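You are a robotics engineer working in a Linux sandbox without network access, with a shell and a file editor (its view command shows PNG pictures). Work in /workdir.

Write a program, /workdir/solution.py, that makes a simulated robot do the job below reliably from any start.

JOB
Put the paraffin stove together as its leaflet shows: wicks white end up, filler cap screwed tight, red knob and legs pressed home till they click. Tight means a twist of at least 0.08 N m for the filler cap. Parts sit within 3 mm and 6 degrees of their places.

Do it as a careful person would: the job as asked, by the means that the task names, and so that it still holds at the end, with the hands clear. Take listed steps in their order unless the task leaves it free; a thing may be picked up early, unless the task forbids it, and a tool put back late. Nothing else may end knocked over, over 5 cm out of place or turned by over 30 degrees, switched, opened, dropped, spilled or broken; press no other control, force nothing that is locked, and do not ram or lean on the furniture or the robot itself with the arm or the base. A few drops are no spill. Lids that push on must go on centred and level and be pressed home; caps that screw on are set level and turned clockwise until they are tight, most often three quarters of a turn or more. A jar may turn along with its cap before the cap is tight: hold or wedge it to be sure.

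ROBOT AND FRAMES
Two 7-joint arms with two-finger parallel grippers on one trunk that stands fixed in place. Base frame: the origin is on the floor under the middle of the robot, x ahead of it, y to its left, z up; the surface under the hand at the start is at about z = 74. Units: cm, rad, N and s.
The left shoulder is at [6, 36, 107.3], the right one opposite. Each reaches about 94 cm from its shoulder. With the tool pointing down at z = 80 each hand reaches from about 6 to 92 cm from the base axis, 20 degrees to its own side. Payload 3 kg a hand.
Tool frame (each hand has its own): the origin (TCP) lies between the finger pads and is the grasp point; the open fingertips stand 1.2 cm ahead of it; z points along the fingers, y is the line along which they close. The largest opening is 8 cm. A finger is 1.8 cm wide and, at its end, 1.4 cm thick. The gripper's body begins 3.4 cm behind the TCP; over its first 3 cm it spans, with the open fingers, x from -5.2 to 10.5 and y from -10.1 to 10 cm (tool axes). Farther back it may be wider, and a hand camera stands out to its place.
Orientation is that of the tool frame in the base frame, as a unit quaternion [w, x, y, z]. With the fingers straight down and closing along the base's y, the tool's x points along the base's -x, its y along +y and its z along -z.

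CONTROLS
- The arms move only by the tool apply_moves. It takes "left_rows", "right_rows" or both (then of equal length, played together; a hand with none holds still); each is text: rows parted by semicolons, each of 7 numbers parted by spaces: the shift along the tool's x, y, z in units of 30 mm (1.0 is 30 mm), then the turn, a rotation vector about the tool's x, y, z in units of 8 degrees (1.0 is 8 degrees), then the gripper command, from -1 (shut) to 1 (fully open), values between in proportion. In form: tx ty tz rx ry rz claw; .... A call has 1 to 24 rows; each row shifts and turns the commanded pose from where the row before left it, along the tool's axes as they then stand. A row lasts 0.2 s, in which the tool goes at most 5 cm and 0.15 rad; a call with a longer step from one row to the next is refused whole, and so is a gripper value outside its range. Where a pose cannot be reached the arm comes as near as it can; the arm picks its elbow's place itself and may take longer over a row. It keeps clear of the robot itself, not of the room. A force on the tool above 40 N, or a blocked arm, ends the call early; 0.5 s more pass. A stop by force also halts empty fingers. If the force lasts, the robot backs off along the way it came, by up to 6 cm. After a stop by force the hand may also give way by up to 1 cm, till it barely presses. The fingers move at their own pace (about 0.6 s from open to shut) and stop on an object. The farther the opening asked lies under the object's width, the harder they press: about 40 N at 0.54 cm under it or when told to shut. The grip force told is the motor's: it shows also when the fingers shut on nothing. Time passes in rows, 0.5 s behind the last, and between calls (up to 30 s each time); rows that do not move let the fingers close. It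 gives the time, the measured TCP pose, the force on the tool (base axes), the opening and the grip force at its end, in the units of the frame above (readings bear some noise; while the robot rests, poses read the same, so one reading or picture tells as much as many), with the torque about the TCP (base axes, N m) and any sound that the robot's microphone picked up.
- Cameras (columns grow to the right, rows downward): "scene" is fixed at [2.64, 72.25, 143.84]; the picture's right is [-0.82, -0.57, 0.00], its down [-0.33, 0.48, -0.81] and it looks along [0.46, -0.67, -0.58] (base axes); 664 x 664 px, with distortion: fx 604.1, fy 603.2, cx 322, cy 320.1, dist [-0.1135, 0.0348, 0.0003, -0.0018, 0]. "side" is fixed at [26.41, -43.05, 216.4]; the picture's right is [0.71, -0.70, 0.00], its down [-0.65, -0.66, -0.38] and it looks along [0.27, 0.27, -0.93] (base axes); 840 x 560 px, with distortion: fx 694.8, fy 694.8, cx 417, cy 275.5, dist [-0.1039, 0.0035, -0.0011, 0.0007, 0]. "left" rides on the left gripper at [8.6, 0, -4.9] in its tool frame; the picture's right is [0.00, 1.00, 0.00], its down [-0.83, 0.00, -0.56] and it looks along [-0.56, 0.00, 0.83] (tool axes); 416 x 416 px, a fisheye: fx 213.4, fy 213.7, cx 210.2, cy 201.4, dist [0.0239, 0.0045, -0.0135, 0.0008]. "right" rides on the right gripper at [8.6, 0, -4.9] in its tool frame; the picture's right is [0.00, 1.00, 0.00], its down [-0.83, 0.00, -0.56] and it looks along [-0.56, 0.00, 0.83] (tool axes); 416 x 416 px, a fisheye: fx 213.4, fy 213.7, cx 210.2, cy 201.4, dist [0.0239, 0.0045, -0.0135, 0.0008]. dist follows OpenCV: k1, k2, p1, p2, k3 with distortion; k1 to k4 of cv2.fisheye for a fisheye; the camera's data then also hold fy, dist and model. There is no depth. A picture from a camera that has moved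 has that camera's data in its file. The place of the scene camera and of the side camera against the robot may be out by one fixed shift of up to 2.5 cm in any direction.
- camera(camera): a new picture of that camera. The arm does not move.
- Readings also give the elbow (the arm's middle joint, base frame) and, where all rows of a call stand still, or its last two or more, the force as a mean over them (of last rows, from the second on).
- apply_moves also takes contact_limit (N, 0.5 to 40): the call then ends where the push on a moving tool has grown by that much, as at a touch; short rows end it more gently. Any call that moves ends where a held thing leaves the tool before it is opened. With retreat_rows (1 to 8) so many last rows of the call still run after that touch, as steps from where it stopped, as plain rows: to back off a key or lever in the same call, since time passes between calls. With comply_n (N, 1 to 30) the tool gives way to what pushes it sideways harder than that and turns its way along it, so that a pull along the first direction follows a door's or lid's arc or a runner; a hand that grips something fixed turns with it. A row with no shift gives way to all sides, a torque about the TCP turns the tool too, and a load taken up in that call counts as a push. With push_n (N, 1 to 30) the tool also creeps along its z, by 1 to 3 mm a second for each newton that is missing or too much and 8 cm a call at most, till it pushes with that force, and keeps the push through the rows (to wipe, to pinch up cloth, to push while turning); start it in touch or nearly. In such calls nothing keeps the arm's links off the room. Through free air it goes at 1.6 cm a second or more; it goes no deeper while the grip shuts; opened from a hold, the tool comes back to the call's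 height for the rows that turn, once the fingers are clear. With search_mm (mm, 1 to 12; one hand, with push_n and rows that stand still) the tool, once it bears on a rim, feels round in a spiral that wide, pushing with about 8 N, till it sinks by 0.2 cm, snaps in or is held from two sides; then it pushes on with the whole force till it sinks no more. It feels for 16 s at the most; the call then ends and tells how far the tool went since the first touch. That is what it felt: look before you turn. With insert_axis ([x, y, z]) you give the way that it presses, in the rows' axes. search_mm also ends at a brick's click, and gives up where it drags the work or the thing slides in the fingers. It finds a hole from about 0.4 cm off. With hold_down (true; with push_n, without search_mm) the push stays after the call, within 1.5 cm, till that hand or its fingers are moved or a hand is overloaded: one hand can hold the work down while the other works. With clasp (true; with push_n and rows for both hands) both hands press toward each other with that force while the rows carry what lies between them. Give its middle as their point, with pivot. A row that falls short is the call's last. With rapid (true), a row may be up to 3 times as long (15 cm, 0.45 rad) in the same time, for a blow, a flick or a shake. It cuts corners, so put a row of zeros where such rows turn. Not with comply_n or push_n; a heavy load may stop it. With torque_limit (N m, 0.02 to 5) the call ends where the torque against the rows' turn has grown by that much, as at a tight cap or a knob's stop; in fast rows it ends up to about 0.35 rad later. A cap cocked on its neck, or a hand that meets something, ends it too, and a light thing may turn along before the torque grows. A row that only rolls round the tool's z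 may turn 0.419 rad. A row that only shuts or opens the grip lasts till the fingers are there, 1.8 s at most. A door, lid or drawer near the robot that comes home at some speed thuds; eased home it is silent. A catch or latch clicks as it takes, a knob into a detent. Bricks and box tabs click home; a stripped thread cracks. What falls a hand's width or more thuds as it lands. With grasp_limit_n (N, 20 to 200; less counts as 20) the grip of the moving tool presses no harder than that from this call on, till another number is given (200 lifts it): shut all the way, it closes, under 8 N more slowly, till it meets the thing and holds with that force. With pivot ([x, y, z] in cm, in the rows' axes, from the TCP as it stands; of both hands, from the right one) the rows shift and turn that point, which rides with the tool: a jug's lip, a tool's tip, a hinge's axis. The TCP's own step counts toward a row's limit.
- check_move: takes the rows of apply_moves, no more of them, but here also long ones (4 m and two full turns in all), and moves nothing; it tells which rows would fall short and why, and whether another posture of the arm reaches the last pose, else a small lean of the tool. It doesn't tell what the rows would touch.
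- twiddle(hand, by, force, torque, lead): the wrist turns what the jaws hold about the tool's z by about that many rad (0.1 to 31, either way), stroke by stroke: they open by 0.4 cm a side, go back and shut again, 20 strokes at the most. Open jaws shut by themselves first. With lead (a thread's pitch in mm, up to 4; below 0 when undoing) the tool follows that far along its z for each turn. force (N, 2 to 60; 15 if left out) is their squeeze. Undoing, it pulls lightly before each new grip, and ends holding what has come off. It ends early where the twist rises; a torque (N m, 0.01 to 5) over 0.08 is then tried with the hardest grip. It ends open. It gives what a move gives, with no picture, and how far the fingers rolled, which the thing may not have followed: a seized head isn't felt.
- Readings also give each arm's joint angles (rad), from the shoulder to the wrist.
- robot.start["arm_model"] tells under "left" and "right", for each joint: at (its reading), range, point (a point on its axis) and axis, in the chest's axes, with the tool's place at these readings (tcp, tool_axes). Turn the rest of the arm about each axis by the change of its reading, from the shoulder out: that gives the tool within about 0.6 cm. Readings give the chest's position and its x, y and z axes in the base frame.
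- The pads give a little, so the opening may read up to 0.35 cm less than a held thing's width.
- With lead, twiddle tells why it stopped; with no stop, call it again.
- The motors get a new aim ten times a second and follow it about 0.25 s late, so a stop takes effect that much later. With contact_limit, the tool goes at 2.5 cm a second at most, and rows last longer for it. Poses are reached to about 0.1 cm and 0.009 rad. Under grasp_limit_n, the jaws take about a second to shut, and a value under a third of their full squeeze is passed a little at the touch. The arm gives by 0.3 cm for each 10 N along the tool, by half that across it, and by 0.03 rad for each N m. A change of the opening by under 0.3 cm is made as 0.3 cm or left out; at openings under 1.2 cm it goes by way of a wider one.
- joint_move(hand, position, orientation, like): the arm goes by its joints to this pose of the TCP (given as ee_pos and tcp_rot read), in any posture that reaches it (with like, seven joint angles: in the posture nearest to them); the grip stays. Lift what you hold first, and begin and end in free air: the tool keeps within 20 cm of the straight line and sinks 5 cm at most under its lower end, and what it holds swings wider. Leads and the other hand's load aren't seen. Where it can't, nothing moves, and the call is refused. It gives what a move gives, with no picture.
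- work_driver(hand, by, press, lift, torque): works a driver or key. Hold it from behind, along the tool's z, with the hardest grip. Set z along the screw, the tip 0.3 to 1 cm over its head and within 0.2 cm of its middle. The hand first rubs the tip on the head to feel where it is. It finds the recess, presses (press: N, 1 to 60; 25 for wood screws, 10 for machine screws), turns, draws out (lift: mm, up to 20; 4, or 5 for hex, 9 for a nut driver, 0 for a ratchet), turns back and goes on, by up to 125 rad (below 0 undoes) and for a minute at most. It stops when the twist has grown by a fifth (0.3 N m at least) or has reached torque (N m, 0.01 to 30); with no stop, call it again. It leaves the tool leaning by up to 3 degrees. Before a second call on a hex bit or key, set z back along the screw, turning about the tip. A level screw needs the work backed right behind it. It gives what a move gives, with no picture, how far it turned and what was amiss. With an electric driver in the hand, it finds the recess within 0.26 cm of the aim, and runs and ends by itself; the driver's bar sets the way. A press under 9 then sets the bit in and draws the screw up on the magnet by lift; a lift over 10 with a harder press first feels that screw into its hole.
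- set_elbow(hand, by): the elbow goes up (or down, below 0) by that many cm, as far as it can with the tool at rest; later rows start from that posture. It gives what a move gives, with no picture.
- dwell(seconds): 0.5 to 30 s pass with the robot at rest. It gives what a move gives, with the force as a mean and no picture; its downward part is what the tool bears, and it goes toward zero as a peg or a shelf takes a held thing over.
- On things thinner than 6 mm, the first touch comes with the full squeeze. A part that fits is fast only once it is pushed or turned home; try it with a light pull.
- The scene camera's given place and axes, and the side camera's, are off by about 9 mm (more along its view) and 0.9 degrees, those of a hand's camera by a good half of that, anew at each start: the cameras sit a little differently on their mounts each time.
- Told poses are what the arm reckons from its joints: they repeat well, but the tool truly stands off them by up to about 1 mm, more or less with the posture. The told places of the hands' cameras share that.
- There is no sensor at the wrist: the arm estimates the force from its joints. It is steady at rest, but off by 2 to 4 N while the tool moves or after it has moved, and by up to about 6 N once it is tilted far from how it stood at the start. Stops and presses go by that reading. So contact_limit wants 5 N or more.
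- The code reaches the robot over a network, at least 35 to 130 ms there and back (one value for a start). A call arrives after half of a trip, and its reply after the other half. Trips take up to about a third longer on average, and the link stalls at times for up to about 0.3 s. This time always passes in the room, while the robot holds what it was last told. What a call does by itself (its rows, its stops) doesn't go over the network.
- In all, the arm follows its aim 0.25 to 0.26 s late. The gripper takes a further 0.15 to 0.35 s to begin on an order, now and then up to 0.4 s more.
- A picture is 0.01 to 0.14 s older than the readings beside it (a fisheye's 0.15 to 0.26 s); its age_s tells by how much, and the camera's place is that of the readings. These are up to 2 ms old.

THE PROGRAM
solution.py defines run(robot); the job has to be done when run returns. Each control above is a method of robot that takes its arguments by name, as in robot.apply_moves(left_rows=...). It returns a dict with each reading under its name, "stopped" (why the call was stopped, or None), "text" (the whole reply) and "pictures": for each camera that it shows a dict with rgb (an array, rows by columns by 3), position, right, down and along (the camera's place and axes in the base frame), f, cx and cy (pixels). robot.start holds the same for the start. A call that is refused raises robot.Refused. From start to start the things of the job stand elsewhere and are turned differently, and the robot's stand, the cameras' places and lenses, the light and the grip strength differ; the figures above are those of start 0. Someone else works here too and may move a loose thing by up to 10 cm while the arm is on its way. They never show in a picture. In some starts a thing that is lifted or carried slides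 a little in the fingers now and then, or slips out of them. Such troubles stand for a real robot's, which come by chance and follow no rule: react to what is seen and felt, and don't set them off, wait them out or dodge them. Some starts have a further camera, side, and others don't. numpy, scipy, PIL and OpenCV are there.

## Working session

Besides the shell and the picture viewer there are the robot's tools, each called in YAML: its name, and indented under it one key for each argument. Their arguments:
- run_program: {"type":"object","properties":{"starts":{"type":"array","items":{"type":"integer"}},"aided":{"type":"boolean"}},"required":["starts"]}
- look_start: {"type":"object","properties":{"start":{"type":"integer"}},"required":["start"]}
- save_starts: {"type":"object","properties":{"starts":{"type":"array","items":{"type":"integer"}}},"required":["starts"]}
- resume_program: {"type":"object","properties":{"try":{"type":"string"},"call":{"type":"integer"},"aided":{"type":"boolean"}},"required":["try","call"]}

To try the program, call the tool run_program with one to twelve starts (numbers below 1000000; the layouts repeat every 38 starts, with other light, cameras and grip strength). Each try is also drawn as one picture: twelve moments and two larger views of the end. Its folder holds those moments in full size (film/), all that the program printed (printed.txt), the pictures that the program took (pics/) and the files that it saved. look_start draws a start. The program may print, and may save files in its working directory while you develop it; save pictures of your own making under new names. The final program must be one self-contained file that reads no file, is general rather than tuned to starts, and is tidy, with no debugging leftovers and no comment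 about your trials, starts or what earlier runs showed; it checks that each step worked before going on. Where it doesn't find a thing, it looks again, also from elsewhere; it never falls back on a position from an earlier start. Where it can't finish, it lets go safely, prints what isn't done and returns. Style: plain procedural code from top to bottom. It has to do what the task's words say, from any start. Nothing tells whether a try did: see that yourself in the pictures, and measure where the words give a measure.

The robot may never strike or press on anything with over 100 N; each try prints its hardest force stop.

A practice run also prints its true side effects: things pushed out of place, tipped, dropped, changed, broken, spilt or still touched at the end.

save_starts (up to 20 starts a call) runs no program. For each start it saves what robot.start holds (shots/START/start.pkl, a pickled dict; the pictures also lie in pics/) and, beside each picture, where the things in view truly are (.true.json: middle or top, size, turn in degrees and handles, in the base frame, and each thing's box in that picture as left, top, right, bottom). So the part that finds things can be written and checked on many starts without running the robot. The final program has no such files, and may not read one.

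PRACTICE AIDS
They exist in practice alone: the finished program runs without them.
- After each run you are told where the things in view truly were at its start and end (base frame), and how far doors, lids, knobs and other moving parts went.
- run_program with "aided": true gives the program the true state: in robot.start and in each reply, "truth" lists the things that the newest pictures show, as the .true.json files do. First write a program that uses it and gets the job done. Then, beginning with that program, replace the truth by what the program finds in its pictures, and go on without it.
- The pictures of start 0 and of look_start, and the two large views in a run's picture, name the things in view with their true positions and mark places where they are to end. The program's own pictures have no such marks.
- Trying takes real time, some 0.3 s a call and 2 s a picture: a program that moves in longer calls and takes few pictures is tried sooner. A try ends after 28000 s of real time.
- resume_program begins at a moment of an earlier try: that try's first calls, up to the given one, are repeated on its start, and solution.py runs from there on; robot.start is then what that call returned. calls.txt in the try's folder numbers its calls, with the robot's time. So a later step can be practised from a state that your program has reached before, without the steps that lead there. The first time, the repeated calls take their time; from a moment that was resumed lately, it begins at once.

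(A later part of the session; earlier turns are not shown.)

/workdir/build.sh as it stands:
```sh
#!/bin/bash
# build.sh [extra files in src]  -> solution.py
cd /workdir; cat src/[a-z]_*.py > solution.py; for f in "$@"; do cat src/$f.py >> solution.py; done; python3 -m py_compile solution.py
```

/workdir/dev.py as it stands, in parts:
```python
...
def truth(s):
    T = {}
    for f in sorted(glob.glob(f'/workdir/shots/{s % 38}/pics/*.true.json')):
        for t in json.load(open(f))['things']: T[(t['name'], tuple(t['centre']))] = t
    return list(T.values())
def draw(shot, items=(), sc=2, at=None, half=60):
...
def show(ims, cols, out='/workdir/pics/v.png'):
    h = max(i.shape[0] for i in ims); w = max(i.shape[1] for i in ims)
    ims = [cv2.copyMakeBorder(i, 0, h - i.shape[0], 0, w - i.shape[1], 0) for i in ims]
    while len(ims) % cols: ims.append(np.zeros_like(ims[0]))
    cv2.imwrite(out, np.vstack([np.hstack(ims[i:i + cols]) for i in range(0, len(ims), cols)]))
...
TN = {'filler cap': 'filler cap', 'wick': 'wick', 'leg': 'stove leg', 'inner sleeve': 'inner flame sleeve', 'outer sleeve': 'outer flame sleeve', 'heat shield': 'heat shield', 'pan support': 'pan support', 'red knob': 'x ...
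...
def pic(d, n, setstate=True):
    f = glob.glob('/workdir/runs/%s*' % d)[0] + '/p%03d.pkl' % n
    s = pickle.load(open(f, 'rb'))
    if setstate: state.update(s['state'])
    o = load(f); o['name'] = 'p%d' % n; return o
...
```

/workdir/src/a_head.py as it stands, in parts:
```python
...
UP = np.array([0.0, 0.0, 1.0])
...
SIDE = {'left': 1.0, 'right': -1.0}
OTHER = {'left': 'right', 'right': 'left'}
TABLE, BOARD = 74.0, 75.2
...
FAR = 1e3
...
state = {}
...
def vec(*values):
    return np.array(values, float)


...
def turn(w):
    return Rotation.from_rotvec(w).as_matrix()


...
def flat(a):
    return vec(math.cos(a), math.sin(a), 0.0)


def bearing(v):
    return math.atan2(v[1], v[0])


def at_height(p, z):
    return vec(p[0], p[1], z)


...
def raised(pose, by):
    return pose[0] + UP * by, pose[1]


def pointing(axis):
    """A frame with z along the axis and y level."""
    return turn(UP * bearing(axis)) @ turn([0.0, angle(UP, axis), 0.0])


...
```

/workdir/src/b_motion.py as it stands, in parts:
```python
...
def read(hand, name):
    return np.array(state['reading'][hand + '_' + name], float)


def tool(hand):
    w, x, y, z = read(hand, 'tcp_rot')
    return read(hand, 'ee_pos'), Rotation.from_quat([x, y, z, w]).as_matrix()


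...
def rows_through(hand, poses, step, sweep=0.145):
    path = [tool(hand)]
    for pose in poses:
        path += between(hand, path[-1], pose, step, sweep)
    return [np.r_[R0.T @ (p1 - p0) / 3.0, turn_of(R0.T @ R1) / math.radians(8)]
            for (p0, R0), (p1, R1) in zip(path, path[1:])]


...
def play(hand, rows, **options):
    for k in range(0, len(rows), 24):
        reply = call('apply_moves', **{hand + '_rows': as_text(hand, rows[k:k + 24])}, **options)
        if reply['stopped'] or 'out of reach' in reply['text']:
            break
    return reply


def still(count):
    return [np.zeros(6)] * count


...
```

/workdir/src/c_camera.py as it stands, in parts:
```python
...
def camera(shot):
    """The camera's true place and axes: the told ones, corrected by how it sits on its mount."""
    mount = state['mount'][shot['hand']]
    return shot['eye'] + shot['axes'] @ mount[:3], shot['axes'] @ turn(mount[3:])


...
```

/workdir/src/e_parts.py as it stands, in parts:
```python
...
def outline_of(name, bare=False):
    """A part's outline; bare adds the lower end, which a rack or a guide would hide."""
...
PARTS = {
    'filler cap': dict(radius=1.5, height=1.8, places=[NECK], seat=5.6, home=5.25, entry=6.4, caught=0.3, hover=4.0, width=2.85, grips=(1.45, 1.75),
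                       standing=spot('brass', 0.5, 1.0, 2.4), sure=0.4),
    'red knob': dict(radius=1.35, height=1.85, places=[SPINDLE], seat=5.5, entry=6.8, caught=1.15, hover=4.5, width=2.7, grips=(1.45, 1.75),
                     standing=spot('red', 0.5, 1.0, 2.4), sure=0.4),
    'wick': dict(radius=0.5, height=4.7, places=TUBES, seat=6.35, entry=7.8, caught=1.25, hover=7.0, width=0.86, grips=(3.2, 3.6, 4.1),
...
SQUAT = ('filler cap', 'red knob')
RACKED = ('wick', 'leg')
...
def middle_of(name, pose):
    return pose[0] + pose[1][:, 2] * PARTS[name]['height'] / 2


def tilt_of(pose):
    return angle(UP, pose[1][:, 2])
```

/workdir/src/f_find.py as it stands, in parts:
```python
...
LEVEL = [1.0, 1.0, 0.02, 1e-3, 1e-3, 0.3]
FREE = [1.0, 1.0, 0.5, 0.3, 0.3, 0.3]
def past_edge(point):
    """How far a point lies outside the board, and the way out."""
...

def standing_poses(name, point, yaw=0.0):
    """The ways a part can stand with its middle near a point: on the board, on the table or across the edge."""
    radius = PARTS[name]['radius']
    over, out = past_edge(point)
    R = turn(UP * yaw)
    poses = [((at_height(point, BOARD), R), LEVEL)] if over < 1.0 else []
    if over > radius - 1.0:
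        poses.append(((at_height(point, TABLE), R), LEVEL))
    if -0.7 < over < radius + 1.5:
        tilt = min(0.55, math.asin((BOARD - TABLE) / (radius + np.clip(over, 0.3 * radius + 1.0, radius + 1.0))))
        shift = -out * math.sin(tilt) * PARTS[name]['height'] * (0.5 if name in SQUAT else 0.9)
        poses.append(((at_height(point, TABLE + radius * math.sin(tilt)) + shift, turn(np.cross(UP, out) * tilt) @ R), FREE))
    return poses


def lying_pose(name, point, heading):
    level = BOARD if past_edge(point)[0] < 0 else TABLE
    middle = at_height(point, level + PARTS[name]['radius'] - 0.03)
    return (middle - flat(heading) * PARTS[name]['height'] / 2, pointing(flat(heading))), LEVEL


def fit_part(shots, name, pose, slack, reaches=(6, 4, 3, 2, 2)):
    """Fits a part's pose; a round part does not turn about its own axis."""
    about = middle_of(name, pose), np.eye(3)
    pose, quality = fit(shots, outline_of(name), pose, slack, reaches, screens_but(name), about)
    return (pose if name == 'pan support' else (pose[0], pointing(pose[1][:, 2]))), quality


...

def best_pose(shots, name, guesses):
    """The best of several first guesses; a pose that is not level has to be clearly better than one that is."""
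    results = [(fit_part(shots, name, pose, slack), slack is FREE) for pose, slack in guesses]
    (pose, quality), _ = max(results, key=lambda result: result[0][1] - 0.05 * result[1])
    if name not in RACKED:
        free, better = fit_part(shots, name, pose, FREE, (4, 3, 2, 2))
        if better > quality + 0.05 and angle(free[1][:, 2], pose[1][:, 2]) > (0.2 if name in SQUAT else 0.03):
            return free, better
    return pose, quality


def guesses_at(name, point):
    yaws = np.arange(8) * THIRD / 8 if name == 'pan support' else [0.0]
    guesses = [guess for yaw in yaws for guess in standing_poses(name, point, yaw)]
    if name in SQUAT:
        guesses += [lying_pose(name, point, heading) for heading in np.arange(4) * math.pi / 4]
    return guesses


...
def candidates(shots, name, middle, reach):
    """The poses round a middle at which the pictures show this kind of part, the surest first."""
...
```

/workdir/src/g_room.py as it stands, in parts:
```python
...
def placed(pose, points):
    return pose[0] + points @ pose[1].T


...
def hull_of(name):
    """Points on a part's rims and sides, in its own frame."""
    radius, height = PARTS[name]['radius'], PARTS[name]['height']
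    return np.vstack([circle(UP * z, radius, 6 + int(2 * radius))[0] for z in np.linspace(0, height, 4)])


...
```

run_program:
  starts: [0,5,18,23,14]
  aided: true

```text
start 0: the program ran to its end; ended at 1419 s after 578 calls; force stops 0; side effects: st filler on the floor; picture: runs/024_start0/film.png
truly, at the start (base frame, cm): stove tank middle [68.9, 7.3, 79.1], turned -3.0 degrees; wick middle [46.1, -14.4, 77.5], turned -93.0 degrees; wick middle [45.9, -18.4, 77.5], turned -93.0 degrees; wick middle [45.7, -22.4, 77.5], turned -93.0 degrees; wick middle [45.5, -26.4, 77.5], turned -93.0 degrees; wick middle [51.1, -14.6, 77.5], turned -93.0 degrees; wick middle [50.9, -18.6, 77.5], turned -93.0 degrees; wick middle [50.7, -22.6, 77.5], turned -93.0 degrees; heat shield middle [60.5, -33.1, 80.0], turned -178.0 degrees; wick middle [50.5, -26.6, 77.5], turned -93.0 degrees; inner flame sleeve middle [79.2, -31.7, 76.8], turned -96.0 degrees; outer flame sleeve middle [68.5, -16.5, 79.3], turned -93.0 degrees; pan support middle [69.6, 34.3, 76.6], turned -21.0 degrees; stove leg middle [48.9, 36.5, 81.5], turned -93.0 degrees; stove leg middle [48.7, 31.0, 81.5], turned -93.0 degrees; filler cap middle [43.4, 36.3, 75.6], turned 132.0 degrees
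truly, at the end (base frame, cm): stove tank middle [68.9, 7.3, 79.1], turned -3.0 degrees; wick middle [46.1, -14.4, 77.5], turned -93.0 degrees; wick middle [45.9, -18.4, 77.5], turned -93.0 degrees; wick middle [45.7, -22.4, 77.5], turned -93.0 degrees; wick middle [45.5, -26.4, 77.5], turned -93.0 degrees; wick middle [51.1, -14.6, 77.5], turned -93.0 degrees; wick middle [50.9, -18.6, 77.5], turned -93.0 degrees; wick middle [50.7, -22.6, 77.5], turned -93.0 degrees; heat shield middle [60.5, -33.1, 80.0], turned -178.0 degrees; wick middle [50.5, -26.6, 77.5], turned -93.0 degrees; inner flame sleeve middle [79.2, -31.7, 76.8], turned -96.0 degrees; outer flame sleeve middle [68.5, -16.5, 79.3], turned -93.0 degrees; pan support middle [69.6, 34.3, 76.6], turned -21.0 degrees; stove leg middle [48.9, 36.5, 81.5], turned -93.0 degrees; stove leg middle [48.7, 31.0, 81.5], turned -93.0 degrees; filler cap middle [-72.8, 76.0, 0.9], turned 122.0 degrees
Trying again: stopped in row 7 (right hand): the held thing left the tool; the commanded pose is now the measured one
Trying again: no filler cap was found
Trying again: no filler cap was found
Trying again: no filler cap was found
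Trying again: no filler cap was found
Stopped: too many tries have failed
Not done: filler cap, red knob, wick, inner sleeve, outer sleeve, heat shield, leg, pan support

start 5: the program ran to its end; ended at 1189 s after 597 calls; force stops 0; side effects: none; picture: runs/024_start5/film.png
truly, at the start (base frame, cm): stove tank middle [69.4, -0.6, 79.1], turned 176.0 degrees; wick middle [46.7, -17.0, 77.5], turned -95.0 degrees; wick middle [46.3, -21.0, 77.5], turned -95.0 degrees; wick middle [46.0, -25.0, 77.5], turned -95.0 degrees; wick middle [45.6, -29.0, 77.5], turned -95.0 degrees; wick middle [51.7, -17.5, 77.5], turned -95.0 degrees; wick middle [51.3, -21.5, 77.5], turned -95.0 degrees; wick middle [50.9, -25.5, 77.5], turned -95.0 degrees; heat shield middle [64.3, -42.2, 80.0], turned 22.0 degrees; wick middle [50.6, -29.5, 77.5], turned -95.0 degrees; inner flame sleeve middle [49.7, -36.2, 79.5], turned -113.0 degrees; outer flame sleeve middle [64.0, -23.0, 79.3], turned 22.0 degrees; pan support middle [76.1, 30.6, 76.6], turned 52.0 degrees; stove leg middle [52.0, 33.7, 81.5], turned -95.0 degrees; stove leg middle [51.5, 28.2, 81.5], turned -95.0 degrees; filler cap middle [53.1, 24.0, 76.1], turned -85.0 degrees
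truly, at the end (base frame, cm): stove tank middle [69.2, -0.4, 79.1], turned 176.0 degrees; wick middle [70.5, -4.1, 83.9], turned -40.0 degrees; wick middle [72.7, -2.1, 83.9], turned -82.0 degrees; wick middle [70.9, 3.0, 83.9], turned -62.0 degrees; wick middle [65.7, 1.3, 83.9], turned -93.0 degrees; wick middle [65.5, -1.7, 83.9], turned -128.0 degrees; wick middle [67.4, -3.9, 83.9], turned -40.0 degrees; wick middle [72.9, 0.8, 83.9], turned -60.0 degrees; heat shield middle [69.2, -0.5, 86.3], turned 42.0 degrees; wick middle [67.9, 3.2, 83.9], turned -25.0 degrees; inner flame sleeve middle [69.2, -0.5, 85.9], turned -53.0 degrees; outer flame sleeve middle [69.2, -0.5, 85.7], turned 34.0 degrees; pan support middle [69.2, -0.4, 92.9], turned 56.0 degrees; stove leg middle [76.8, -5.5, 86.7], turned -44.0 degrees; stove leg middle [60.9, -4.5, 86.7], turned -178.0 degrees; filler cap middle [61.8, 6.6, 81.4], turned -111.0 degrees
The stove is put together.

start 18: the program ran to its end; ended at 1282 s after 626 calls; force stops 0; side effects: none; picture: runs/024_start18/film.png
truly, at the start (base frame, cm): stove tank middle [58.4, -1.7, 79.1], turned -93.0 degrees; wick middle [48.5, -18.7, 77.5], turned -93.0 degrees; wick middle [48.3, -22.7, 77.5], turned -93.0 degrees; wick middle [48.1, -26.7, 77.5], turned -93.0 degrees; wick middle [47.9, -30.7, 77.5], turned -93.0 degrees; wick middle [53.5, -19.0, 77.5], turned -93.0 degrees; wick middle [53.3, -23.0, 77.5], turned -93.0 degrees; wick middle [53.1, -27.0, 77.5], turned -93.0 degrees; heat shield middle [69.6, -42.5, 80.0], turned 132.0 degrees; wick middle [52.9, -31.0, 77.5], turned -93.0 degrees; inner flame sleeve middle [54.8, -37.5, 79.5], turned 6.0 degrees; outer flame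 sleeve middle [70.9, -20.9, 79.3], turned -93.0 degrees; pan support middle [71.0, 35.3, 76.6], turned 26.0 degrees; stove leg middle [51.7, 32.2, 81.5], turned -93.0 degrees; stove leg middle [51.4, 26.7, 81.5], turned -93.0 degrees; filler cap middle [47.1, 27.6, 76.1], turned -100.0 degrees
truly, at the end (base frame, cm): stove tank middle [58.4, -1.7, 79.1], turned -93.0 degrees; wick middle [62.0, -3.4, 83.9], turned -88.0 degrees; wick middle [60.1, 1.8, 83.9], turned -95.0 degrees; wick middle [54.9, 0.0, 83.9], turned -76.0 degrees; wick middle [56.7, -5.3, 83.9], turned 77.0 degrees; wick middle [59.7, -5.4, 83.9], turned -86.0 degrees; wick middle [62.1, -0.4, 83.9], turned -81.0 degrees; wick middle [57.1, 2.0, 83.9], turned -108.0 degrees; heat shield middle [58.4, -1.7, 86.3], turned 165.0 degrees; wick middle [54.7, -3.0, 83.9], turned -88.0 degrees; inner flame sleeve middle [58.5, -1.7, 85.9], turned 97.0 degrees; outer flame sleeve middle [58.5, -1.7, 85.7], turned -79.0 degrees; pan support middle [58.4, -1.8, 93.0], turned 27.0 degrees; stove leg middle [63.4, 6.0, 86.7], turned -149.0 degrees; stove leg middle [62.6, -9.9, 86.7], turned -109.0 degrees; filler cap middle [51.5, -9.2, 81.3], turned 114.0 degrees
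Trying again: stopped in row 8 (right hand): the force on the tool changed by as much as was asked; the commanded pose now lies on the row's line, as far along as the tool got
The stove is put together.

start 23: the program ran to its end; ended at 1283 s after 612 calls; force stops 0; side effects: none; picture: runs/024_start23/film.png
truly, at the start (base frame, cm): stove tank middle [67.7, -1.8, 79.1], turned 84.0 degrees; wick middle [55.7, -22.3, 77.5], turned -87.0 degrees; wick middle [55.9, -26.3, 77.5], turned -87.0 degrees; wick middle [56.2, -30.3, 77.5], turned -87.0 degrees; wick middle [56.4, -34.3, 77.5], turned -87.0 degrees; wick middle [60.7, -22.0, 77.5], turned -87.0 degrees; wick middle [60.9, -26.0, 77.5], turned -87.0 degrees; wick middle [61.1, -30.0, 77.5], turned -87.0 degrees; heat shield middle [78.9, -45.4, 80.0], turned -175.0 degrees; wick middle [61.4, -34.0, 77.5], turned -87.0 degrees; inner flame sleeve middle [63.6, -53.8, 76.8], turned -174.0 degrees; outer flame sleeve middle [71.5, -27.1, 79.3], turned 18.0 degrees; pan support middle [71.9, 34.9, 76.6], turned -150.0 degrees; stove leg middle [53.2, 28.6, 81.5], turned -87.0 degrees; stove leg middle [53.5, 23.2, 81.5], turned -87.0 degrees; filler cap middle [70.7, 16.9, 76.1], turned -40.0 degrees
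truly, at the end (base frame, cm): stove tank middle [67.8, -1.7, 79.1], turned 84.0 degrees; wick middle [64.3, 0.2, 83.9], turned -57.0 degrees; wick middle [65.9, -5.2, 83.9], turned -58.0 degrees; wick middle [71.2, -3.6, 83.9], turned -67.0 degrees; wick middle [69.6, 1.7, 83.9], turned -1.0 degrees; wick middle [66.7, 2.0, 83.9], turned 20.0 degrees; wick middle [64.0, -2.8, 83.9], turned -47.0 degrees; wick middle [68.8, -5.5, 83.9], turned -111.0 degrees; heat shield middle [67.8, -1.8, 86.3], turned -140.0 degrees; wick middle [71.5, -0.6, 83.9], turned -59.0 degrees; inner flame sleeve middle [67.9, -1.8, 85.9], turned -116.0 degrees; outer flame sleeve middle [67.8, -1.7, 85.7], turned 25.0 degrees; pan support middle [67.8, -1.7, 92.9], turned -156.0 degrees; stove leg middle [62.4, -9.2, 86.7], turned -148.0 degrees; stove leg middle [64.0, 6.7, 86.7], turned -103.0 degrees; filler cap middle [75.1, 5.4, 81.3], turned -90.0 degrees
The stove is put together.

start 14: the program ran to its end; ended at 1216 s after 601 calls; force stops 0; side effects: none; picture: runs/024_start14/film.png
truly, at the start (base frame, cm): stove tank middle [61.0, 3.2, 79.1], turned -90.0 degrees; wick middle [52.2, -14.4, 77.5], turned -90.0 degrees; wick middle [52.2, -18.4, 77.5], turned -90.0 degrees; wick middle [52.2, -22.4, 77.5], turned -90.0 degrees; wick middle [52.3, -26.4, 77.5], turned -90.0 degrees; wick middle [57.2, -14.4, 77.5], turned -90.0 degrees; wick middle [57.2, -18.4, 77.5], turned -90.0 degrees; wick middle [57.2, -22.4, 77.5], turned -90.0 degrees; heat shield middle [77.4, -32.5, 80.0], turned -114.0 degrees; wick middle [57.3, -26.4, 77.5], turned -90.0 degrees; inner flame sleeve middle [58.7, -36.5, 79.5], turned -172.0 degrees; outer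 flame sleeve middle [74.7, -15.2, 79.3], turned -90.0 degrees; pan support middle [68.8, 29.4, 76.6], turned -13.0 degrees; stove leg middle [52.3, 36.6, 81.5], turned -90.0 degrees; stove leg middle [52.3, 31.1, 81.5], turned -90.0 degrees; filler cap middle [62.5, 47.7, 75.5], turned -1.0 degrees
truly, at the end (base frame, cm): stove tank middle [61.0, 3.1, 79.1], turned -90.0 degrees; wick middle [64.6, 1.7, 83.9], turned -76.0 degrees; wick middle [62.5, 6.8, 83.9], turned -66.0 degrees; wick middle [57.4, 4.6, 83.9], turned -72.0 degrees; wick middle [59.5, -0.4, 83.9], turned -18.0 degrees; wick middle [62.5, -0.4, 83.9], turned -78.0 degrees; wick middle [64.6, 4.7, 83.9], turned -75.0 degrees; wick middle [59.5, 6.8, 83.9], turned -118.0 degrees; heat shield middle [61.0, 3.1, 86.3], turned -88.0 degrees; wick middle [57.4, 1.6, 83.9], turned -60.0 degrees; inner flame sleeve middle [61.1, 3.2, 85.9], turned -138.0 degrees; outer flame sleeve middle [61.1, 3.1, 85.7], turned -86.0 degrees; pan support middle [60.9, 3.1, 93.0], turned -90.0 degrees; stove leg middle [65.6, 11.1, 86.7], turned -143.0 degrees; stove leg middle [65.6, -4.8, 86.7], turned -103.0 degrees; filler cap middle [54.5, -4.7, 81.4], turned 76.0 degrees
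The stove is put together.
```

```bash
cd /workdir && python3 sm.py 024 16; grep -h screw runs/024*/log.txt | cut -c1-120
```

```text
== 024_start0 done 0
  122 p23 rest: PLAN ('rest', array([46.88, 11.64, 75.2 ])) right cost 4.94 src [43.85 36.13 74.46] tilt 0.43 grip [0.24 0. 2.51] lean 0.30 yaws 3.66 1.92 stretch 68.4 58.0
  146 p24 rest: TROUBLE (('filler cap', 0),) stopped in row 7 (right hand): the held thing left the tool; the commanded pose is now the measured one heard: thud
  299 p50 rest: NOTE untwist [-0.55 -0.81 -0.01 2.75 -0.01 1.19 -0.55] [ 32. -52.01 107.99] None
  410 p73 rest: TROUBLE (('filler cap', 0),) no filler cap was found
  750 p135 rest: TROUBLE (('filler cap', 0),) no filler cap was found
  794 p138 rest: NOTE untwist [-0.54 -0.8 -0.01 2.75 -0. 1.2 -0.55] [ 32. -51.99 108.02] None
  1049 p187 rest: TROUBLE (('filler cap', 0),) no filler cap was found
  1211 p213 rest: NOTE untwist [-0.54 -0.81 -0.01 2.75 -0.01 1.19 -0.55] [ 32.02 -51.96 108.02] None
  1313 p231 rest: NOTE untwist [ 0.16 -0.98 -0.6 2.72 -0.51 1.33 -0.08] [ 31.96 52.01 108. ] None
  1403 p249 rest: TROUBLE (('filler cap', 0),) no filler cap was found
== 024_start5 done 17
  158 p28 filler: home [-0.01 -0.05 -0.05] 0.006 0.75
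  322 p37 tighte: end -1 0.0 0.043 0.47
  322 p37 tighte: end -1 1.85 0.261 0.0
  329 p38 tighte: end 1 0.0 0.125 0.0
  329 p38 tighte: end 1 1.85 0.178 0.28
  340 p38 rest: PLAN ('rest', array([48.44, 8.81, 75.2 ])) right cost 3.22 src [44.83 24.17 75.34] tilt 1.57 grip [0.24 0. 1.52] lean 1.30 yaws -0.03 2.62 stretch 60.8 54.0
  571 p62 wick: home [0.04 0.05 0.49] 0.002 0.62
  721 p78 wick: NOTE untwist [-0.54 -0.8 -0.01 2.75 -0.01 1.19 -0.54] [ 32.01 -52.02 108. ] None
== 024_start14 done 17
  122 p24 : end -1 0.0 0.508 0.22
  122 p24 : end -1 1.8 0.14 0.0
  130 p25 : end 1 0.0 0.495 0.0
  130 p25 : end 1 1.8 0.037 0.47
  130 p25 rest: PLAN ('rest', array([54.36, 20.62, 75.2 ])) left cost 4.00 src [62.43 46.63 75.45] tilt 1.57 grip [-0.2 0. 1.6] lean 0.95 yaws 1.56 -1.92 stretch 54.6 43.7
  224 p34 filler: home [-0.01 -0.05 -0.06] 0.003 0.62
  399 p42 rest: PLAN ('rest', array([51.21, 20.45, 75.2 ])) right cost 1.99 src [46.92 20.83 74.73] tilt 0.49 grip [0.04 0. 1.7 ] lean 0.15 yaws 0.30 1.40 stretch 59.5 66.9
  1041 p118 leg: tank [60.94 3.3 75.18] shift [ 0.05 0.22 -0.04] -0.0067 0.71
  1069 p121 leg: pick leg [52.45 36.18 75.2 ] shift [ 0.25 -0.37 -0. ] 0.79
== 024_start18 done 17
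  124 p23 rest: PLAN ('rest', array([49.91, 16.27, 75.2 ])) right cost 4.78 src [47.2 27.4 74.97] tilt 0.17 grip [0. 0. 2.25] lean 0.00 yaws 3.29 1.40 stretch 69.4 60.2
  218 p32 filler: home [-0.01 -0.02 -0.05] 0.006 0.83
  393 p41 tighte: end -1 0.0 0.098 0.28
  393 p41 tighte: end -1 1.85 0.194 0.0
  400 p42 tighte: end 1 0.0 0.131 0.0
  400 p42 tighte: end 1 1.85 0.125 0.28
  409 p42 rest: PLAN ('rest', array([49.76, 16.12, 75.2 ])) right cost 6.37 src [45.77 36.09 75.32] tilt 1.57 grip [-0.57 0. 2.01] lean 0.80 yaws 3.12 0.00 stretch 69.7 54.6
  560 p55 wick: NOTE untwist [-0.54 -0.8 -0.01 2.75 -0.01 1.2 -0.55] [ 31.98 -51.94 108. ] None
  740 p75 wick: NOTE untwist [-0.55 -0.8 -0.01 2.75 0. 1.19 -0.55] [ 32.04 -52.03 108. ] None
  796 p82 wick: TROUBLE (('wick', 6),) stopped in row 8 (right hand): the force on the tool changed by as much as was asked; the commanded pose now lies on the row's line, as far along a
  861 p91 wick: pick wick [ 48.32 -30.86 75.2 ] shift [ 0.39 -0.08 0. ] 0.55
  1060 p117 heat s: spy over [([58.3, -1.9, 87.8], 1)] thought [58.52 -1.92 87.71] [([58.4, -1.7, 79.1], -93.0)]
== 024_start23 done 17
  162 p28 filler: home [0.02 0.02 0.02] 0.002 0.7
  334 p36 rest: PLAN ('rest', array([53.19, 11.1 , 75.2 ])) right cost 2.18 src [48.2 28.8 74.76] tilt 0.60 grip [0.04 0. 1.7 ] lean 0.15 yaws 0.05 1.75 stretch 65.0 60.4
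  446 p44 red kn: NOTE untwist [-0.55 -0.81 -0.01 2.75 -0. 1.19 -0.55] [ 31.99 -52.02 108.04] None
  804 p89 wick: end -1 0.0 0.111 0.37
  804 p89 wick: end -1 8.6 0.272 0.0
  811 p90 wick: end 1 0.0 0.216 0.0
  811 p90 wick: end 1 8.6 0.381 0.38
  811 p90 inner : PLAN ('inner sleeve', 0) right cost 2.02 src [ 63.04 -49.53 76.82] tilt 1.57 grip [0.22 0. 7.31] lean 1.10 yaws 1.68 1.99 stretch 58.4 66.7
  823 p91 inner : pick inner sleeve [ 63.07 -49.59 76.82] shift [ 0.03 -0.06 -0. ] 0.43
  1137 p124 leg: search {'search_mm': 4} [0.08 0.04 1.81] the left tool went since the first touch: [0.08, 0.02, -0.18]
  1180 p126 leg: search {'search_mm': 4} [ 0.11 -0. 1.6 ] the left tool went since the first touch: [0.06, -0.02, -0.16]
 370 p37 screw 12.3 the twist at the wrist rose to the torque asked for [-0.   -0.04 -0.3 ]
 370 p35 screw 12.3 the twist at the wrist rose to the torque asked for [-0.01  0.02 -0.36]
 308 p31 screw 12.3 the twist at the wrist rose to the torque asked for [-0.   -0.   -0.29]
 300 p31 screw 12.3 the twist at the wrist rose to the torque asked for [ 0.01  0.05 -0.37]
```

```bash
cd /workdir && sed -n '/checkpoint 0/,/ 146 /p' runs/024_start0/log.txt | cut -c1-200; awk '$2>120 && $2<150' runs/024_start0/calls.txt | tr '\n' ';'; echo; grep -h " grip [0-9]" runs/02[0-4]*/log.txt | awk '$4>2.5 && $4<3 {printf "%s ", $4}'; cat > /tmp/a.py <<'E'
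exec(open('/workdir/dev.py').read())
ims=[]
pic('024_start0',24); src=state['loose']['filler cap'][0]
for n in (21,22,23,24):
    s=pic('024_start0',n)
    ims.append(draw(s,[(outline_of('filler cap'),src)],4,src[0]+UP*.9,50))
show(ims,4); print([t for t in truth(0) if 'cap' in t['name']][:1])
E
python3 /tmp/a.py
```

```text
  88 p20 checkpoint 0
 115 p23 stock filler cap [43.85, 36.13, 74.46] t0.43 q0.79 s1.00;
 122 p23 PLAN ('rest', array([46.88, 11.64, 75.2 ])) right cost 4.94 src [43.85 36.13 74.46] tilt 0.43 grip [0.24 0.   2.51] lean 0.30 yaws 3.66 1.92 stretch 68.4 58.0
 135 p24 pick filler cap [43.8  36.13 74.46] shift [-0.05  0.   -0.  ] 0.93
 142 p24 grip 2.83
 146 p24 TROUBLE (('filler cap', 0),) stopped in row 7 (right hand): the held thing left the tool; the commanded pose is now the measured one heard: thud
51 122.5 s apply_moves;52 122.5 s check_move;53 124.5 s apply_moves;54 130.8 s apply_moves;55 135.0 s apply_moves;56 135.0 s camera;57 136.2 s apply_moves;58 138.5 s apply_moves;59 140.1 s apply_moves;60 141.8 s apply_moves;61 143.8 s apply_moves;62 145.7 s apply_moves;63 147.4 s apply_moves;64 149.8 s apply_moves;
2.86 2.66 2.89 2.89 2.66 2.66 2.85 2.85 2.85 2.66 2.86 2.68 2.86 2.83 2.67 2.83 2.86 2.64 2.85 2.85 2.64 2.86 2.71 2.66 2.83 2.83 2.83 2.62 2.66 2.89 2.86 2.65 2.81 2.86 2.67 2.65 2.83 2.65 2.83 2.83 2.89 2.89 2.66 2.66 2.84 2.86 2.66 2.66 2.87 2.71 2.71 2.86 2.67 2.67 [{'name': 'filler cap', 'centre': [43.4, 36.3, 75.6], 'size': [3.0, 2.9, 1.8], 'yaw': 132.0, 'tilt': 35, 'foot_top_z': [73.6, 77.5], 'box': [216, 225, 231, 239]}]
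```

View /workdir/pics/v.png

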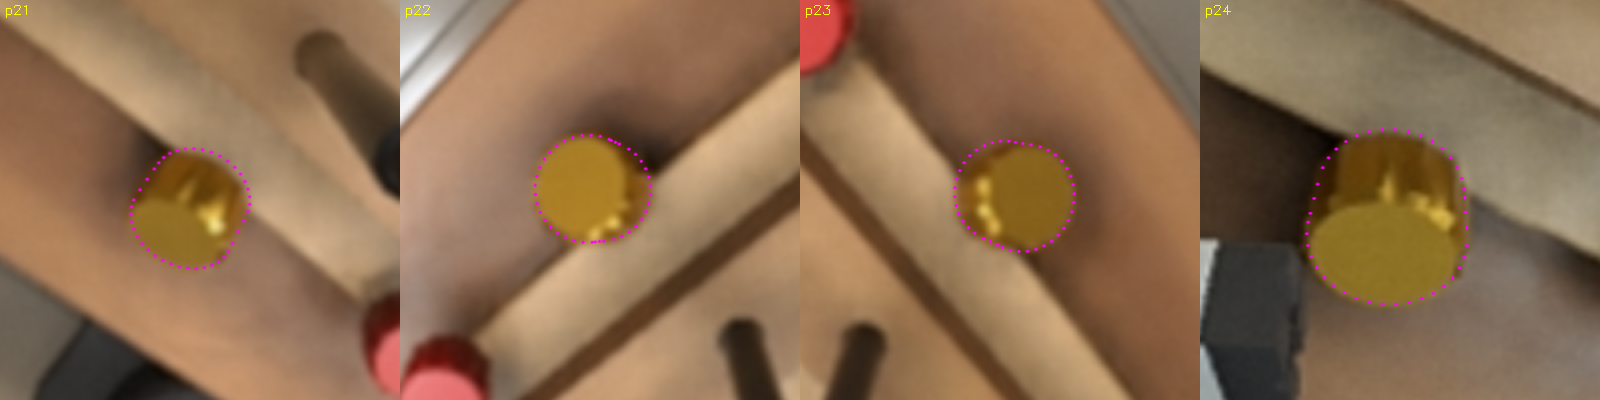

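```bash
cd /workdir && cat > /tmp/a.py <<'E'
exec(open('/workdir/dev.py').read())
shots=[pic('024_start0',n) for n in (21,22,23,24)]; src=state['loose']['filler cap'][0]
print([(t['centre'],t['tilt']) for t in shots[3]['truth'] if 'cap' in t['name']], middle_of('filler cap',src), src[1][:,2], past_edge(src[0]), state['tank'][0], state['mount'])
out=past_edge(src[0])[1]
R=turn(np.cross(UP,out)*.61); tp=(vec(43.4,36.25,75.6)-R[:,2]*.9,R)
ims=[draw(s,[(outline_of('filler cap'),tp)],5,src[0]+UP*.9,36) for s in shots]
for sh in (shots[:3],shots):
  for sl in (FREE,[1,1,.01,.3,.3,.3]):
    p,q=fit_part(sh,'filler cap',tp,sl); print(middle_of('filler cap',p),tilt_of(p),q)
ims+=[draw(s,[],5,src[0]+UP*.9,36) for s in shots]
show(ims,4)
E
python3 /tmp/a.py
```

```text
[([43.4, 36.3, 75.6], 35)] [43.488 36.211 75.273] [-0.407  0.092  0.909] (np.float64(0.6568563101435956), array([-0.999,  0.046, -0.   ])) [68.909  7.292 75.193] {'left': array([ 0.036,  0.493, -0.805, -0.004,  0.005,  0.004]), 'right': array([-0.559,  0.217, -0.831, -0.003, -0.004,  0.001])}
[43.488 36.214 75.277] 0.4312608604564693 0.7857142857142857
[43.407 36.268 75.599] 0.41617867923481155 0.6746031746031746
[43.471 36.223 75.296] 0.4195890196294367 0.7946428571428571
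[43.435 36.291 75.599] 0.673952038236655 0.6626506024096386
```

View /workdir/pics/v.png

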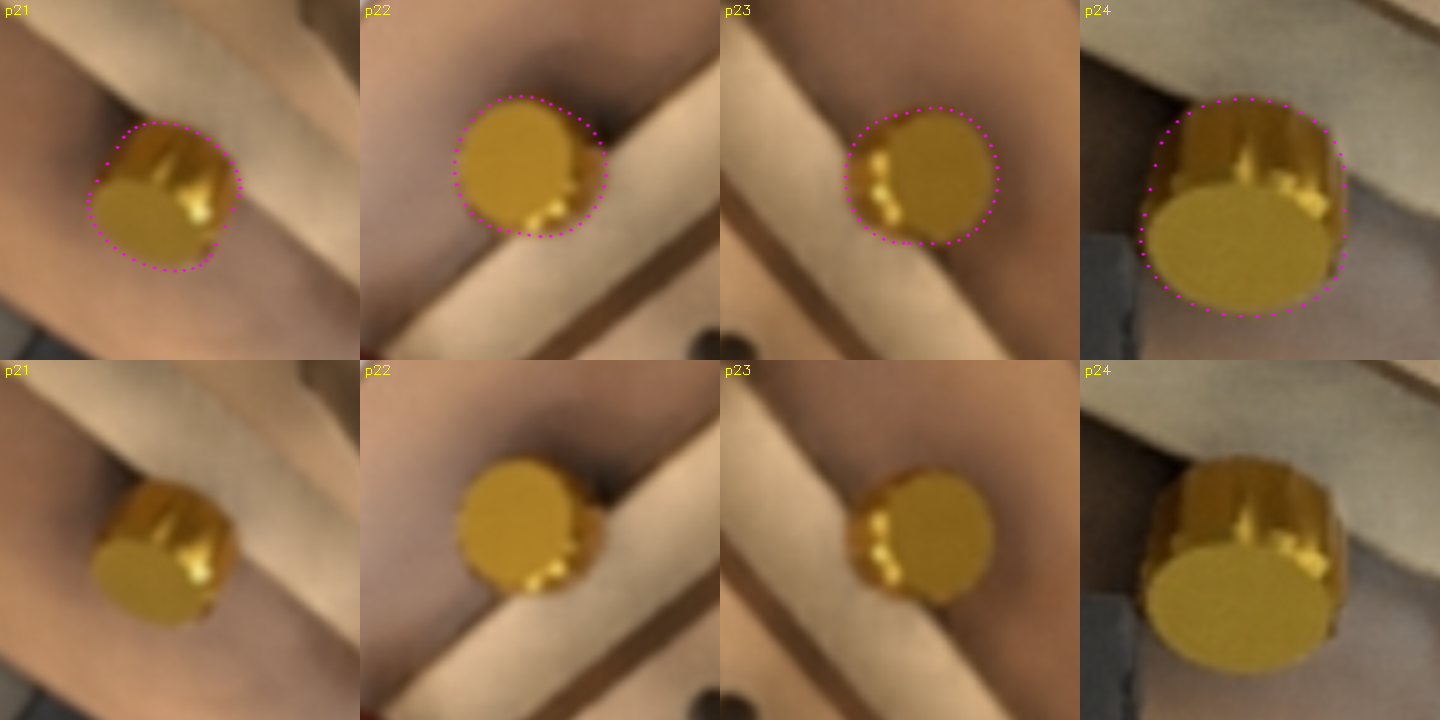

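```bash
cd /workdir && python3 - <<'E'
s=open('src/f_find.py').read()
a=s.index('def standing_poses('); b=s.index('def lying_pose(')
s=s[:a]+'''def across_edge(name, point, z, yaw):
    """The pose of a part that stands on both the table and the board's edge, with its axis at height z over the point."""
    radius, height = PARTS[name]['radius'] - 0.05, PARTS[name]['height']
    over, out = past_edge(point)
    tilts = np.linspace(math.asin((BOARD - TABLE) / (2 * radius)), 0.7, 200)
    feet = (BOARD - TABLE) / np.tan(tilts) - radius * np.cos(tilts)
    steady = np.minimum.accumulate(feet + height / 2 * np.sin(tilts)) > 0
    tilt = tilts[np.argmin(np.abs(feet + z * np.sin(tilts) - over) + FAR * ~steady)]
    foot = at_height(point - out * z * math.sin(tilt), TABLE + radius * math.sin(tilt))
    return foot, turn(np.cross(UP, out) * tilt) @ turn(UP * yaw)


def standing_poses(name, point, yaw=0.0):
    """The ways a part can stand with its middle near a point: on the board, on the table or across the edge."""
    radius = PARTS[name]['radius']
    over = past_edge(point)[0]
    poses = [(at_height(point, BOARD), turn(UP * yaw))] if over < 1.0 else []
    if over > radius - 1.0:
        poses.append((at_height(point, TABLE), turn(UP * yaw)))
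    if -0.7 < over < radius + 1.5 and name not in RACKED:
        poses.append(across_edge(name, point, PARTS[name]['height'] * (0.5 if name in SQUAT else 0.9), yaw))
    return poses


'''+s[b:]
s=s.replace("pointing(flat(heading))), LEVEL","pointing(flat(heading)))").replace("return (middle - flat(heading) * PARTS[name]['height'] / 2, pointing(flat(heading)))","return middle - flat(heading) * PARTS[name]['height'] / 2, pointing(flat(heading))")
a=s.index('def best_pose('); b=s.index('def guesses_at(')
s=s[:a]+'''def fit_resting(shots, name, pose):
    """Fits a part that rests as the first guess does; a pose in which it could not stay counts for less."""
    radius, height = PARTS[name]['radius'], PARTS[name]['height']
    pose, quality = fit_part(shots, name, pose, LEVEL)
    slanting = 0.03 < tilt_of(pose) < 1.0
    for _ in range(2 * slanting):
        pose = across_edge(name, middle_of(name, pose), height / 2, bearing(pose[1][:, 0]))
        pose, quality = fit_part(shots, name, pose, LEVEL, (4, 3, 2, 2))
    over = past_edge(middle_of(name, pose))[0]
    if slanting:
        can_stay = -0.3 < over < radius + 0.8
    elif placed(pose, hull_of(name))[:, 2].min() > BOARD - 0.5:
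        can_stay = over < 0.3
    else:
        can_stay = over > min(radius, height / 2) - 0.25
    return pose, quality * (1.0 - 0.05 * slanting if can_stay else 0.7)


def best_pose(shots, name, guesses):
    """The best of several first guesses; a part that fits none of them well may lean on something else."""
    pose, quality = max((fit_resting(shots, name, guess) for guess in guesses), key=lambda result: result[1])
    if name not in RACKED:
        free, better = fit_part(shots, name, pose, FREE, (4, 3, 2, 2))
        if better > quality + (0.25 if name in SQUAT else 0.08):
            return free, better
    return pose, quality


'''+s[b:]
open('src/f_find.py','w').write(s)
E
cat > ev.py <<'E'
# re-evaluate the close looks of runs against the truth
exec(open('/workdir/dev.py').read())
import re
names=sys.argv[1].split(',')
seen=set()
for pat in sys.argv[2:]:
  for d in sorted(glob.glob('/workdir/runs/%s*'%pat)):
    run=d.split('/')[-1]; L=open(d+'/log.txt').read().split('\n')
    for i,l in enumerate(L):
        m=re.match(r'\s*\d+ p(\d+) stock ([a-z ]+) \[',l)
        if not m or 'stock' in L[i-1] or 'stock' in L[i+1]: continue
        n=int(m.group(1)); name=m.group(2)
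        if not any(k in name for k in names): continue
        shots=[pic(run,k) for k in (n-2,n-1,n)]
        old=state['loose'][name][0]; key=(run.split('start')[1],name,tuple((old[0]/3).round()[:2]))
        if key in seen: continue
        seen.add(key); state['loose'][name]=[]
        c=candidates(shots,name,middle_of(name,old),(12,12))
        if not c: print(run,n,name,'none'); continue
        pose,q,sc=c[0]; T=[t for s in shots for t in s['truth'] or [] if t['name']==TN[name]]
        mid=middle_of(name,pose)
        print(run[:3],run.split('start')[1],n,name[:6],'tilt %2.0f q %.2f over %.1f z %.1f'%(math.degrees(tilt_of(pose)),q,past_edge(mid)[0],mid[2]),*((T[0]['tilt'],(mid-T[0]['centre']).round(2)) if T else ()))
E
python3 ev.py cap,knob 024 022 021 020
```

```text
024 0 23 filler tilt 35 q 0.60 over 1.0 z 75.6 35 [ 0.08 -0.01 -0.03]
024 0 138 filler tilt 90 q 0.17 over -9.9 z 76.7 180 [ 124.25 -102.99   75.77]
024 14 23 filler tilt 90 q 0.69 over 1.5 z 75.5 89 [-0.06 -0.17 -0.04]
024 14 29 filler tilt  0 q 0.46 over -7.0 z 76.1 0 [ 0.02 -0.13 -0.  ]
024 14 42 red kn tilt 31 q 0.78 over 1.4 z 75.5
024 14 46 red kn tilt  0 q 0.74 over -3.2 z 76.1
024 18 23 filler tilt  0 q 0.50 over -0.1 z 76.1 0 [-0.02 -0.05 -0.01]
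024 18 27 filler tilt  0 q 0.64 over -3.5 z 76.1 0 [-0.04 -0.05 -0.01]
024 18 40 red kn tilt 90 q 0.83 over 2.6 z 75.3
024 18 46 red kn tilt  0 q 0.91 over -3.0 z 76.1
024 23 23 filler tilt  0 q 0.69 over -11.6 z 76.1 0 [ 0.1   0.04 -0.01]
024 23 36 red kn tilt 36 q 0.89 over 1.1 z 75.5
024 23 40 red kn tilt  0 q 0.94 over -3.4 z 76.1
024 5 23 filler tilt  0 q 0.49 over -6.5 z 76.1 0 [-0.09  0.05  0.  ]
024 5 36 red kn tilt 90 q 0.83 over 2.6 z 75.3
024 5 42 red kn tilt  0 q 0.87 over -2.8 z 76.1
022 0 49 filler tilt  0 q 0.59 over -3.4 z 76.1 0 [-0.03 -0.04  0.  ]
022 2 23 filler tilt  0 q 0.69 over -6.6 z 76.1 0 [-0.03  0.   -0.01]
022 2 31 red kn tilt 37 q 0.90 over 1.1 z 75.5
022 2 52 red kn tilt  0 q 0.93 over -3.3 z 76.1
022 32 23 filler tilt 31 q 0.66 over 1.2 z 75.5 31 [-0.02 -0.1   0.02]
022 32 27 filler tilt  0 q 0.54 over -3.4 z 76.1 0 [-0.01 -0.01  0.  ]
022 32 35 red kn tilt  0 q 0.88 over -4.1 z 76.1
022 5 27 filler tilt  0 q 0.70 over -3.4 z 76.1 0 [-0.06  0.04 -0.02]
022 9 23 filler tilt  0 q 0.52 over -3.0 z 76.1 0 [-0.02  0.05 -0.  ]
022 9 31 red kn tilt  0 q 0.84 over -11.4 z 76.1
021 0 35 red kn tilt  0 q 0.56 over -0.2 z 76.1
021 17 29 filler tilt  0 q 0.57 over -4.7 z 76.1 0 [ 0.05 -0.1  -0.  ]
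021 17 33 filler tilt  0 q 0.66 over -3.7 z 76.1 0 [-0.03 -0.1  -0.01]
021 17 41 red kn tilt  0 q 0.77 over -0.7 z 76.1
021 20 23 filler tilt 32 q 0.79 over 1.2 z 75.5 32 [-0.03 -0.03 -0.08]
021 20 48 red kn tilt  0 q 0.91 over 4.2 z 74.9
021 4 23 filler tilt  0 q 0.66 over -0.8 z 76.1 0 [-0.06  0.04 -0.01]
021 4 31 red kn tilt 90 q 0.83 over 2.6 z 75.3
021 4 37 red kn tilt  0 q 0.94 over -2.8 z 76.1
020 1 23 filler tilt  0 q 0.53 over -1.5 z 76.1 0 [-0.03 -0.01 -0.  ]
020 1 30 red kn tilt  0 q 0.85 over -13.0 z 76.1
020 20 27 filler tilt  0 q 0.61 over -3.6 z 76.1 0 [-0.03  0.   -0.  ]
020 28 23 filler tilt  0 q 0.64 over -7.1 z 76.1 0 [-0.11 -0.06 -0.  ]
020 28 30 red kn tilt  0 q 0.96 over -15.4 z 76.1
```

```bash
cd /workdir && python3 ev.py outer,shield,pan,inner 024 022 021 020 | awk '{print}' | grep -v "tilt  0 .* 0 \[" ; python3 ev.py outer,shield,pan,inner 024 022 | grep -c "tilt  0 .* 0 \["
```

```text
024 23 88 inner  tilt 90 q 0.56 over 6.1 z 76.8 90 [-0.13  0.45  0.02]
022 2 100 inner  tilt 90 q 0.51 over 4.7 z 76.8 90 [-0.15  0.47  0.02]
022 2 118 heat s tilt  7 q 0.48 over -2.9 z 79.9 9 [-0.05  0.03  0.13]
022 32 99 heat s tilt  6 q 0.44 over -3.7 z 80.1 9 [-0.12 -0.12  0.3 ]
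022 9 79 inner  tilt 90 q 0.69 over 6.5 z 76.8 90 [0.01 0.42 0.02]
021 20 104 outer  tilt 12 q 0.79 over 1.5 z 79.1 12 [ 0.02 -0.01 -0.03]
021 4 101 heat s tilt  6 q 0.54 over -1.7 z 79.6 7 [-0.27 -0.12  0.02]
020 1 76 outer  tilt 10 q 0.81 over 2.2 z 79.0 10 [ 0.02 -0.13 -0.04]
020 1 83 heat s tilt  7 q 0.51 over -4.1 z 79.8 9 [-0.18 -0.05  0.04]
020 28 76 outer  tilt 11 q 0.83 over 2.0 z 79.0 11 [ 0.05 -0.02 -0.01]
020 28 83 heat s tilt  8 q 0.58 over -3.6 z 79.8 9 [-0.06 -0.02  0.04]
23
```

```bash
cd /workdir && cat > src/e10.py <<'E'

def run(robot):
    state.update(robot=robot, reading=robot.start, heard='', hand='left', held=None, jaws={hand: 0.0 for hand in SIDE})
    hand = min(SIDE, key=lambda h: read(h, 'opening')); state['jaws'][OTHER[hand]] = 8.0
    for k in range(7):
        T = [t for t in robot.camera(camera=hand)['truth'] if 'cap' in t['name']]
        print(k, read(hand, 'opening'), read(hand, 'grip_force'), tool(hand)[0], [(t['centre'], t['tilt'], t['yaw']) for t in T], state['heard'].split())
        play(hand, rows_through(hand, [raised(tool(hand), 0.25 * (k > 0) * k)], 0.3) + still(1))
E
./build.sh dbg e10; awk '$2>333 && $2<344' runs/022_start0/calls.txt | tr '\n' ';'
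```

```text
150 334.3 s apply_moves;151 334.4 s camera;152 335.6 s apply_moves;153 337.3 s apply_moves;154 338.7 s apply_moves;155 340.5 s apply_moves;156 342.6 s apply_moves;
```

resume_program:
  try: "024_start0"
  call: 60
  aided: true

```text
start 0: the program ran to its end; ended at 152 s after 14 calls; force stops 0; side effects: st filler is still touched; picture: runs/025_start0/film.png
truly, at the start (base frame, cm): stove tank middle [68.9, 7.3, 79.1], turned -3.0 degrees; wick middle [46.1, -14.4, 77.5], turned -93.0 degrees; wick middle [45.9, -18.4, 77.5], turned -93.0 degrees; wick middle [45.7, -22.4, 77.5], turned -93.0 degrees; wick middle [45.5, -26.4, 77.5], turned -93.0 degrees; wick middle [51.1, -14.6, 77.5], turned -93.0 degrees; wick middle [50.9, -18.6, 77.5], turned -93.0 degrees; wick middle [50.7, -22.6, 77.5], turned -93.0 degrees; heat shield middle [60.5, -33.1, 80.0], turned -178.0 degrees; wick middle [50.5, -26.6, 77.5], turned -93.0 degrees; inner flame sleeve middle [79.2, -31.7, 76.8], turned -96.0 degrees; outer flame sleeve middle [68.5, -16.5, 79.3], turned -93.0 degrees; pan support middle [69.6, 34.3, 76.6], turned -21.0 degrees; stove leg middle [48.9, 36.5, 81.5], turned -93.0 degrees; stove leg middle [48.7, 31.0, 81.5], turned -93.0 degrees; filler cap middle [43.4, 36.3, 75.6], turned 132.0 degrees
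truly, at the end (base frame, cm): stove tank middle [68.9, 7.3, 79.1], turned -3.0 degrees; wick middle [46.1, -14.4, 77.5], turned -93.0 degrees; wick middle [45.9, -18.4, 77.5], turned -93.0 degrees; wick middle [45.7, -22.4, 77.5], turned -93.0 degrees; wick middle [45.5, -26.4, 77.5], turned -93.0 degrees; wick middle [51.1, -14.6, 77.5], turned -93.0 degrees; wick middle [50.9, -18.6, 77.5], turned -93.0 degrees; wick middle [50.7, -22.6, 77.5], turned -93.0 degrees; heat shield middle [60.5, -33.1, 80.0], turned -178.0 degrees; wick middle [50.5, -26.6, 77.5], turned -93.0 degrees; inner flame sleeve middle [79.2, -31.7, 76.8], turned -96.0 degrees; outer flame sleeve middle [68.5, -16.5, 79.3], turned -93.0 degrees; pan support middle [69.6, 34.3, 76.6], turned -21.0 degrees; stove leg middle [48.9, 36.5, 81.5], turned -93.0 degrees; stove leg middle [48.7, 31.0, 81.5], turned -93.0 degrees; filler cap middle [43.4, 36.3, 80.7], turned 132.0 degrees
0 2.83 40.4 [42.55 36.29 76.7 ] [([43.3, 36.4, 75.6], 35, 132.0)] []
1 2.83 40.0 [42.55 36.29 76.7 ] [([43.3, 36.4, 75.6], 35, 132.0)] []
2 2.83 39.4 [42.57 36.29 76.88] [([43.3, 36.4, 75.8], 35, 132.0)] []
3 2.83 40.0 [42.54 36.32 77.37] [([43.3, 36.4, 76.3], 35, 132.0)] []
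4 2.83 40.2 [42.55 36.26 78.12] [([43.3, 36.3, 77.0], 35, 132.0)] []
5 2.83 39.9 [42.57 36.26 79.13] [([43.3, 36.4, 78.0], 35, 132.0)] []
6 2.83 40.1 [42.63 36.23 80.41] [([43.4, 36.3, 79.3], 35, 132.0)] []
```

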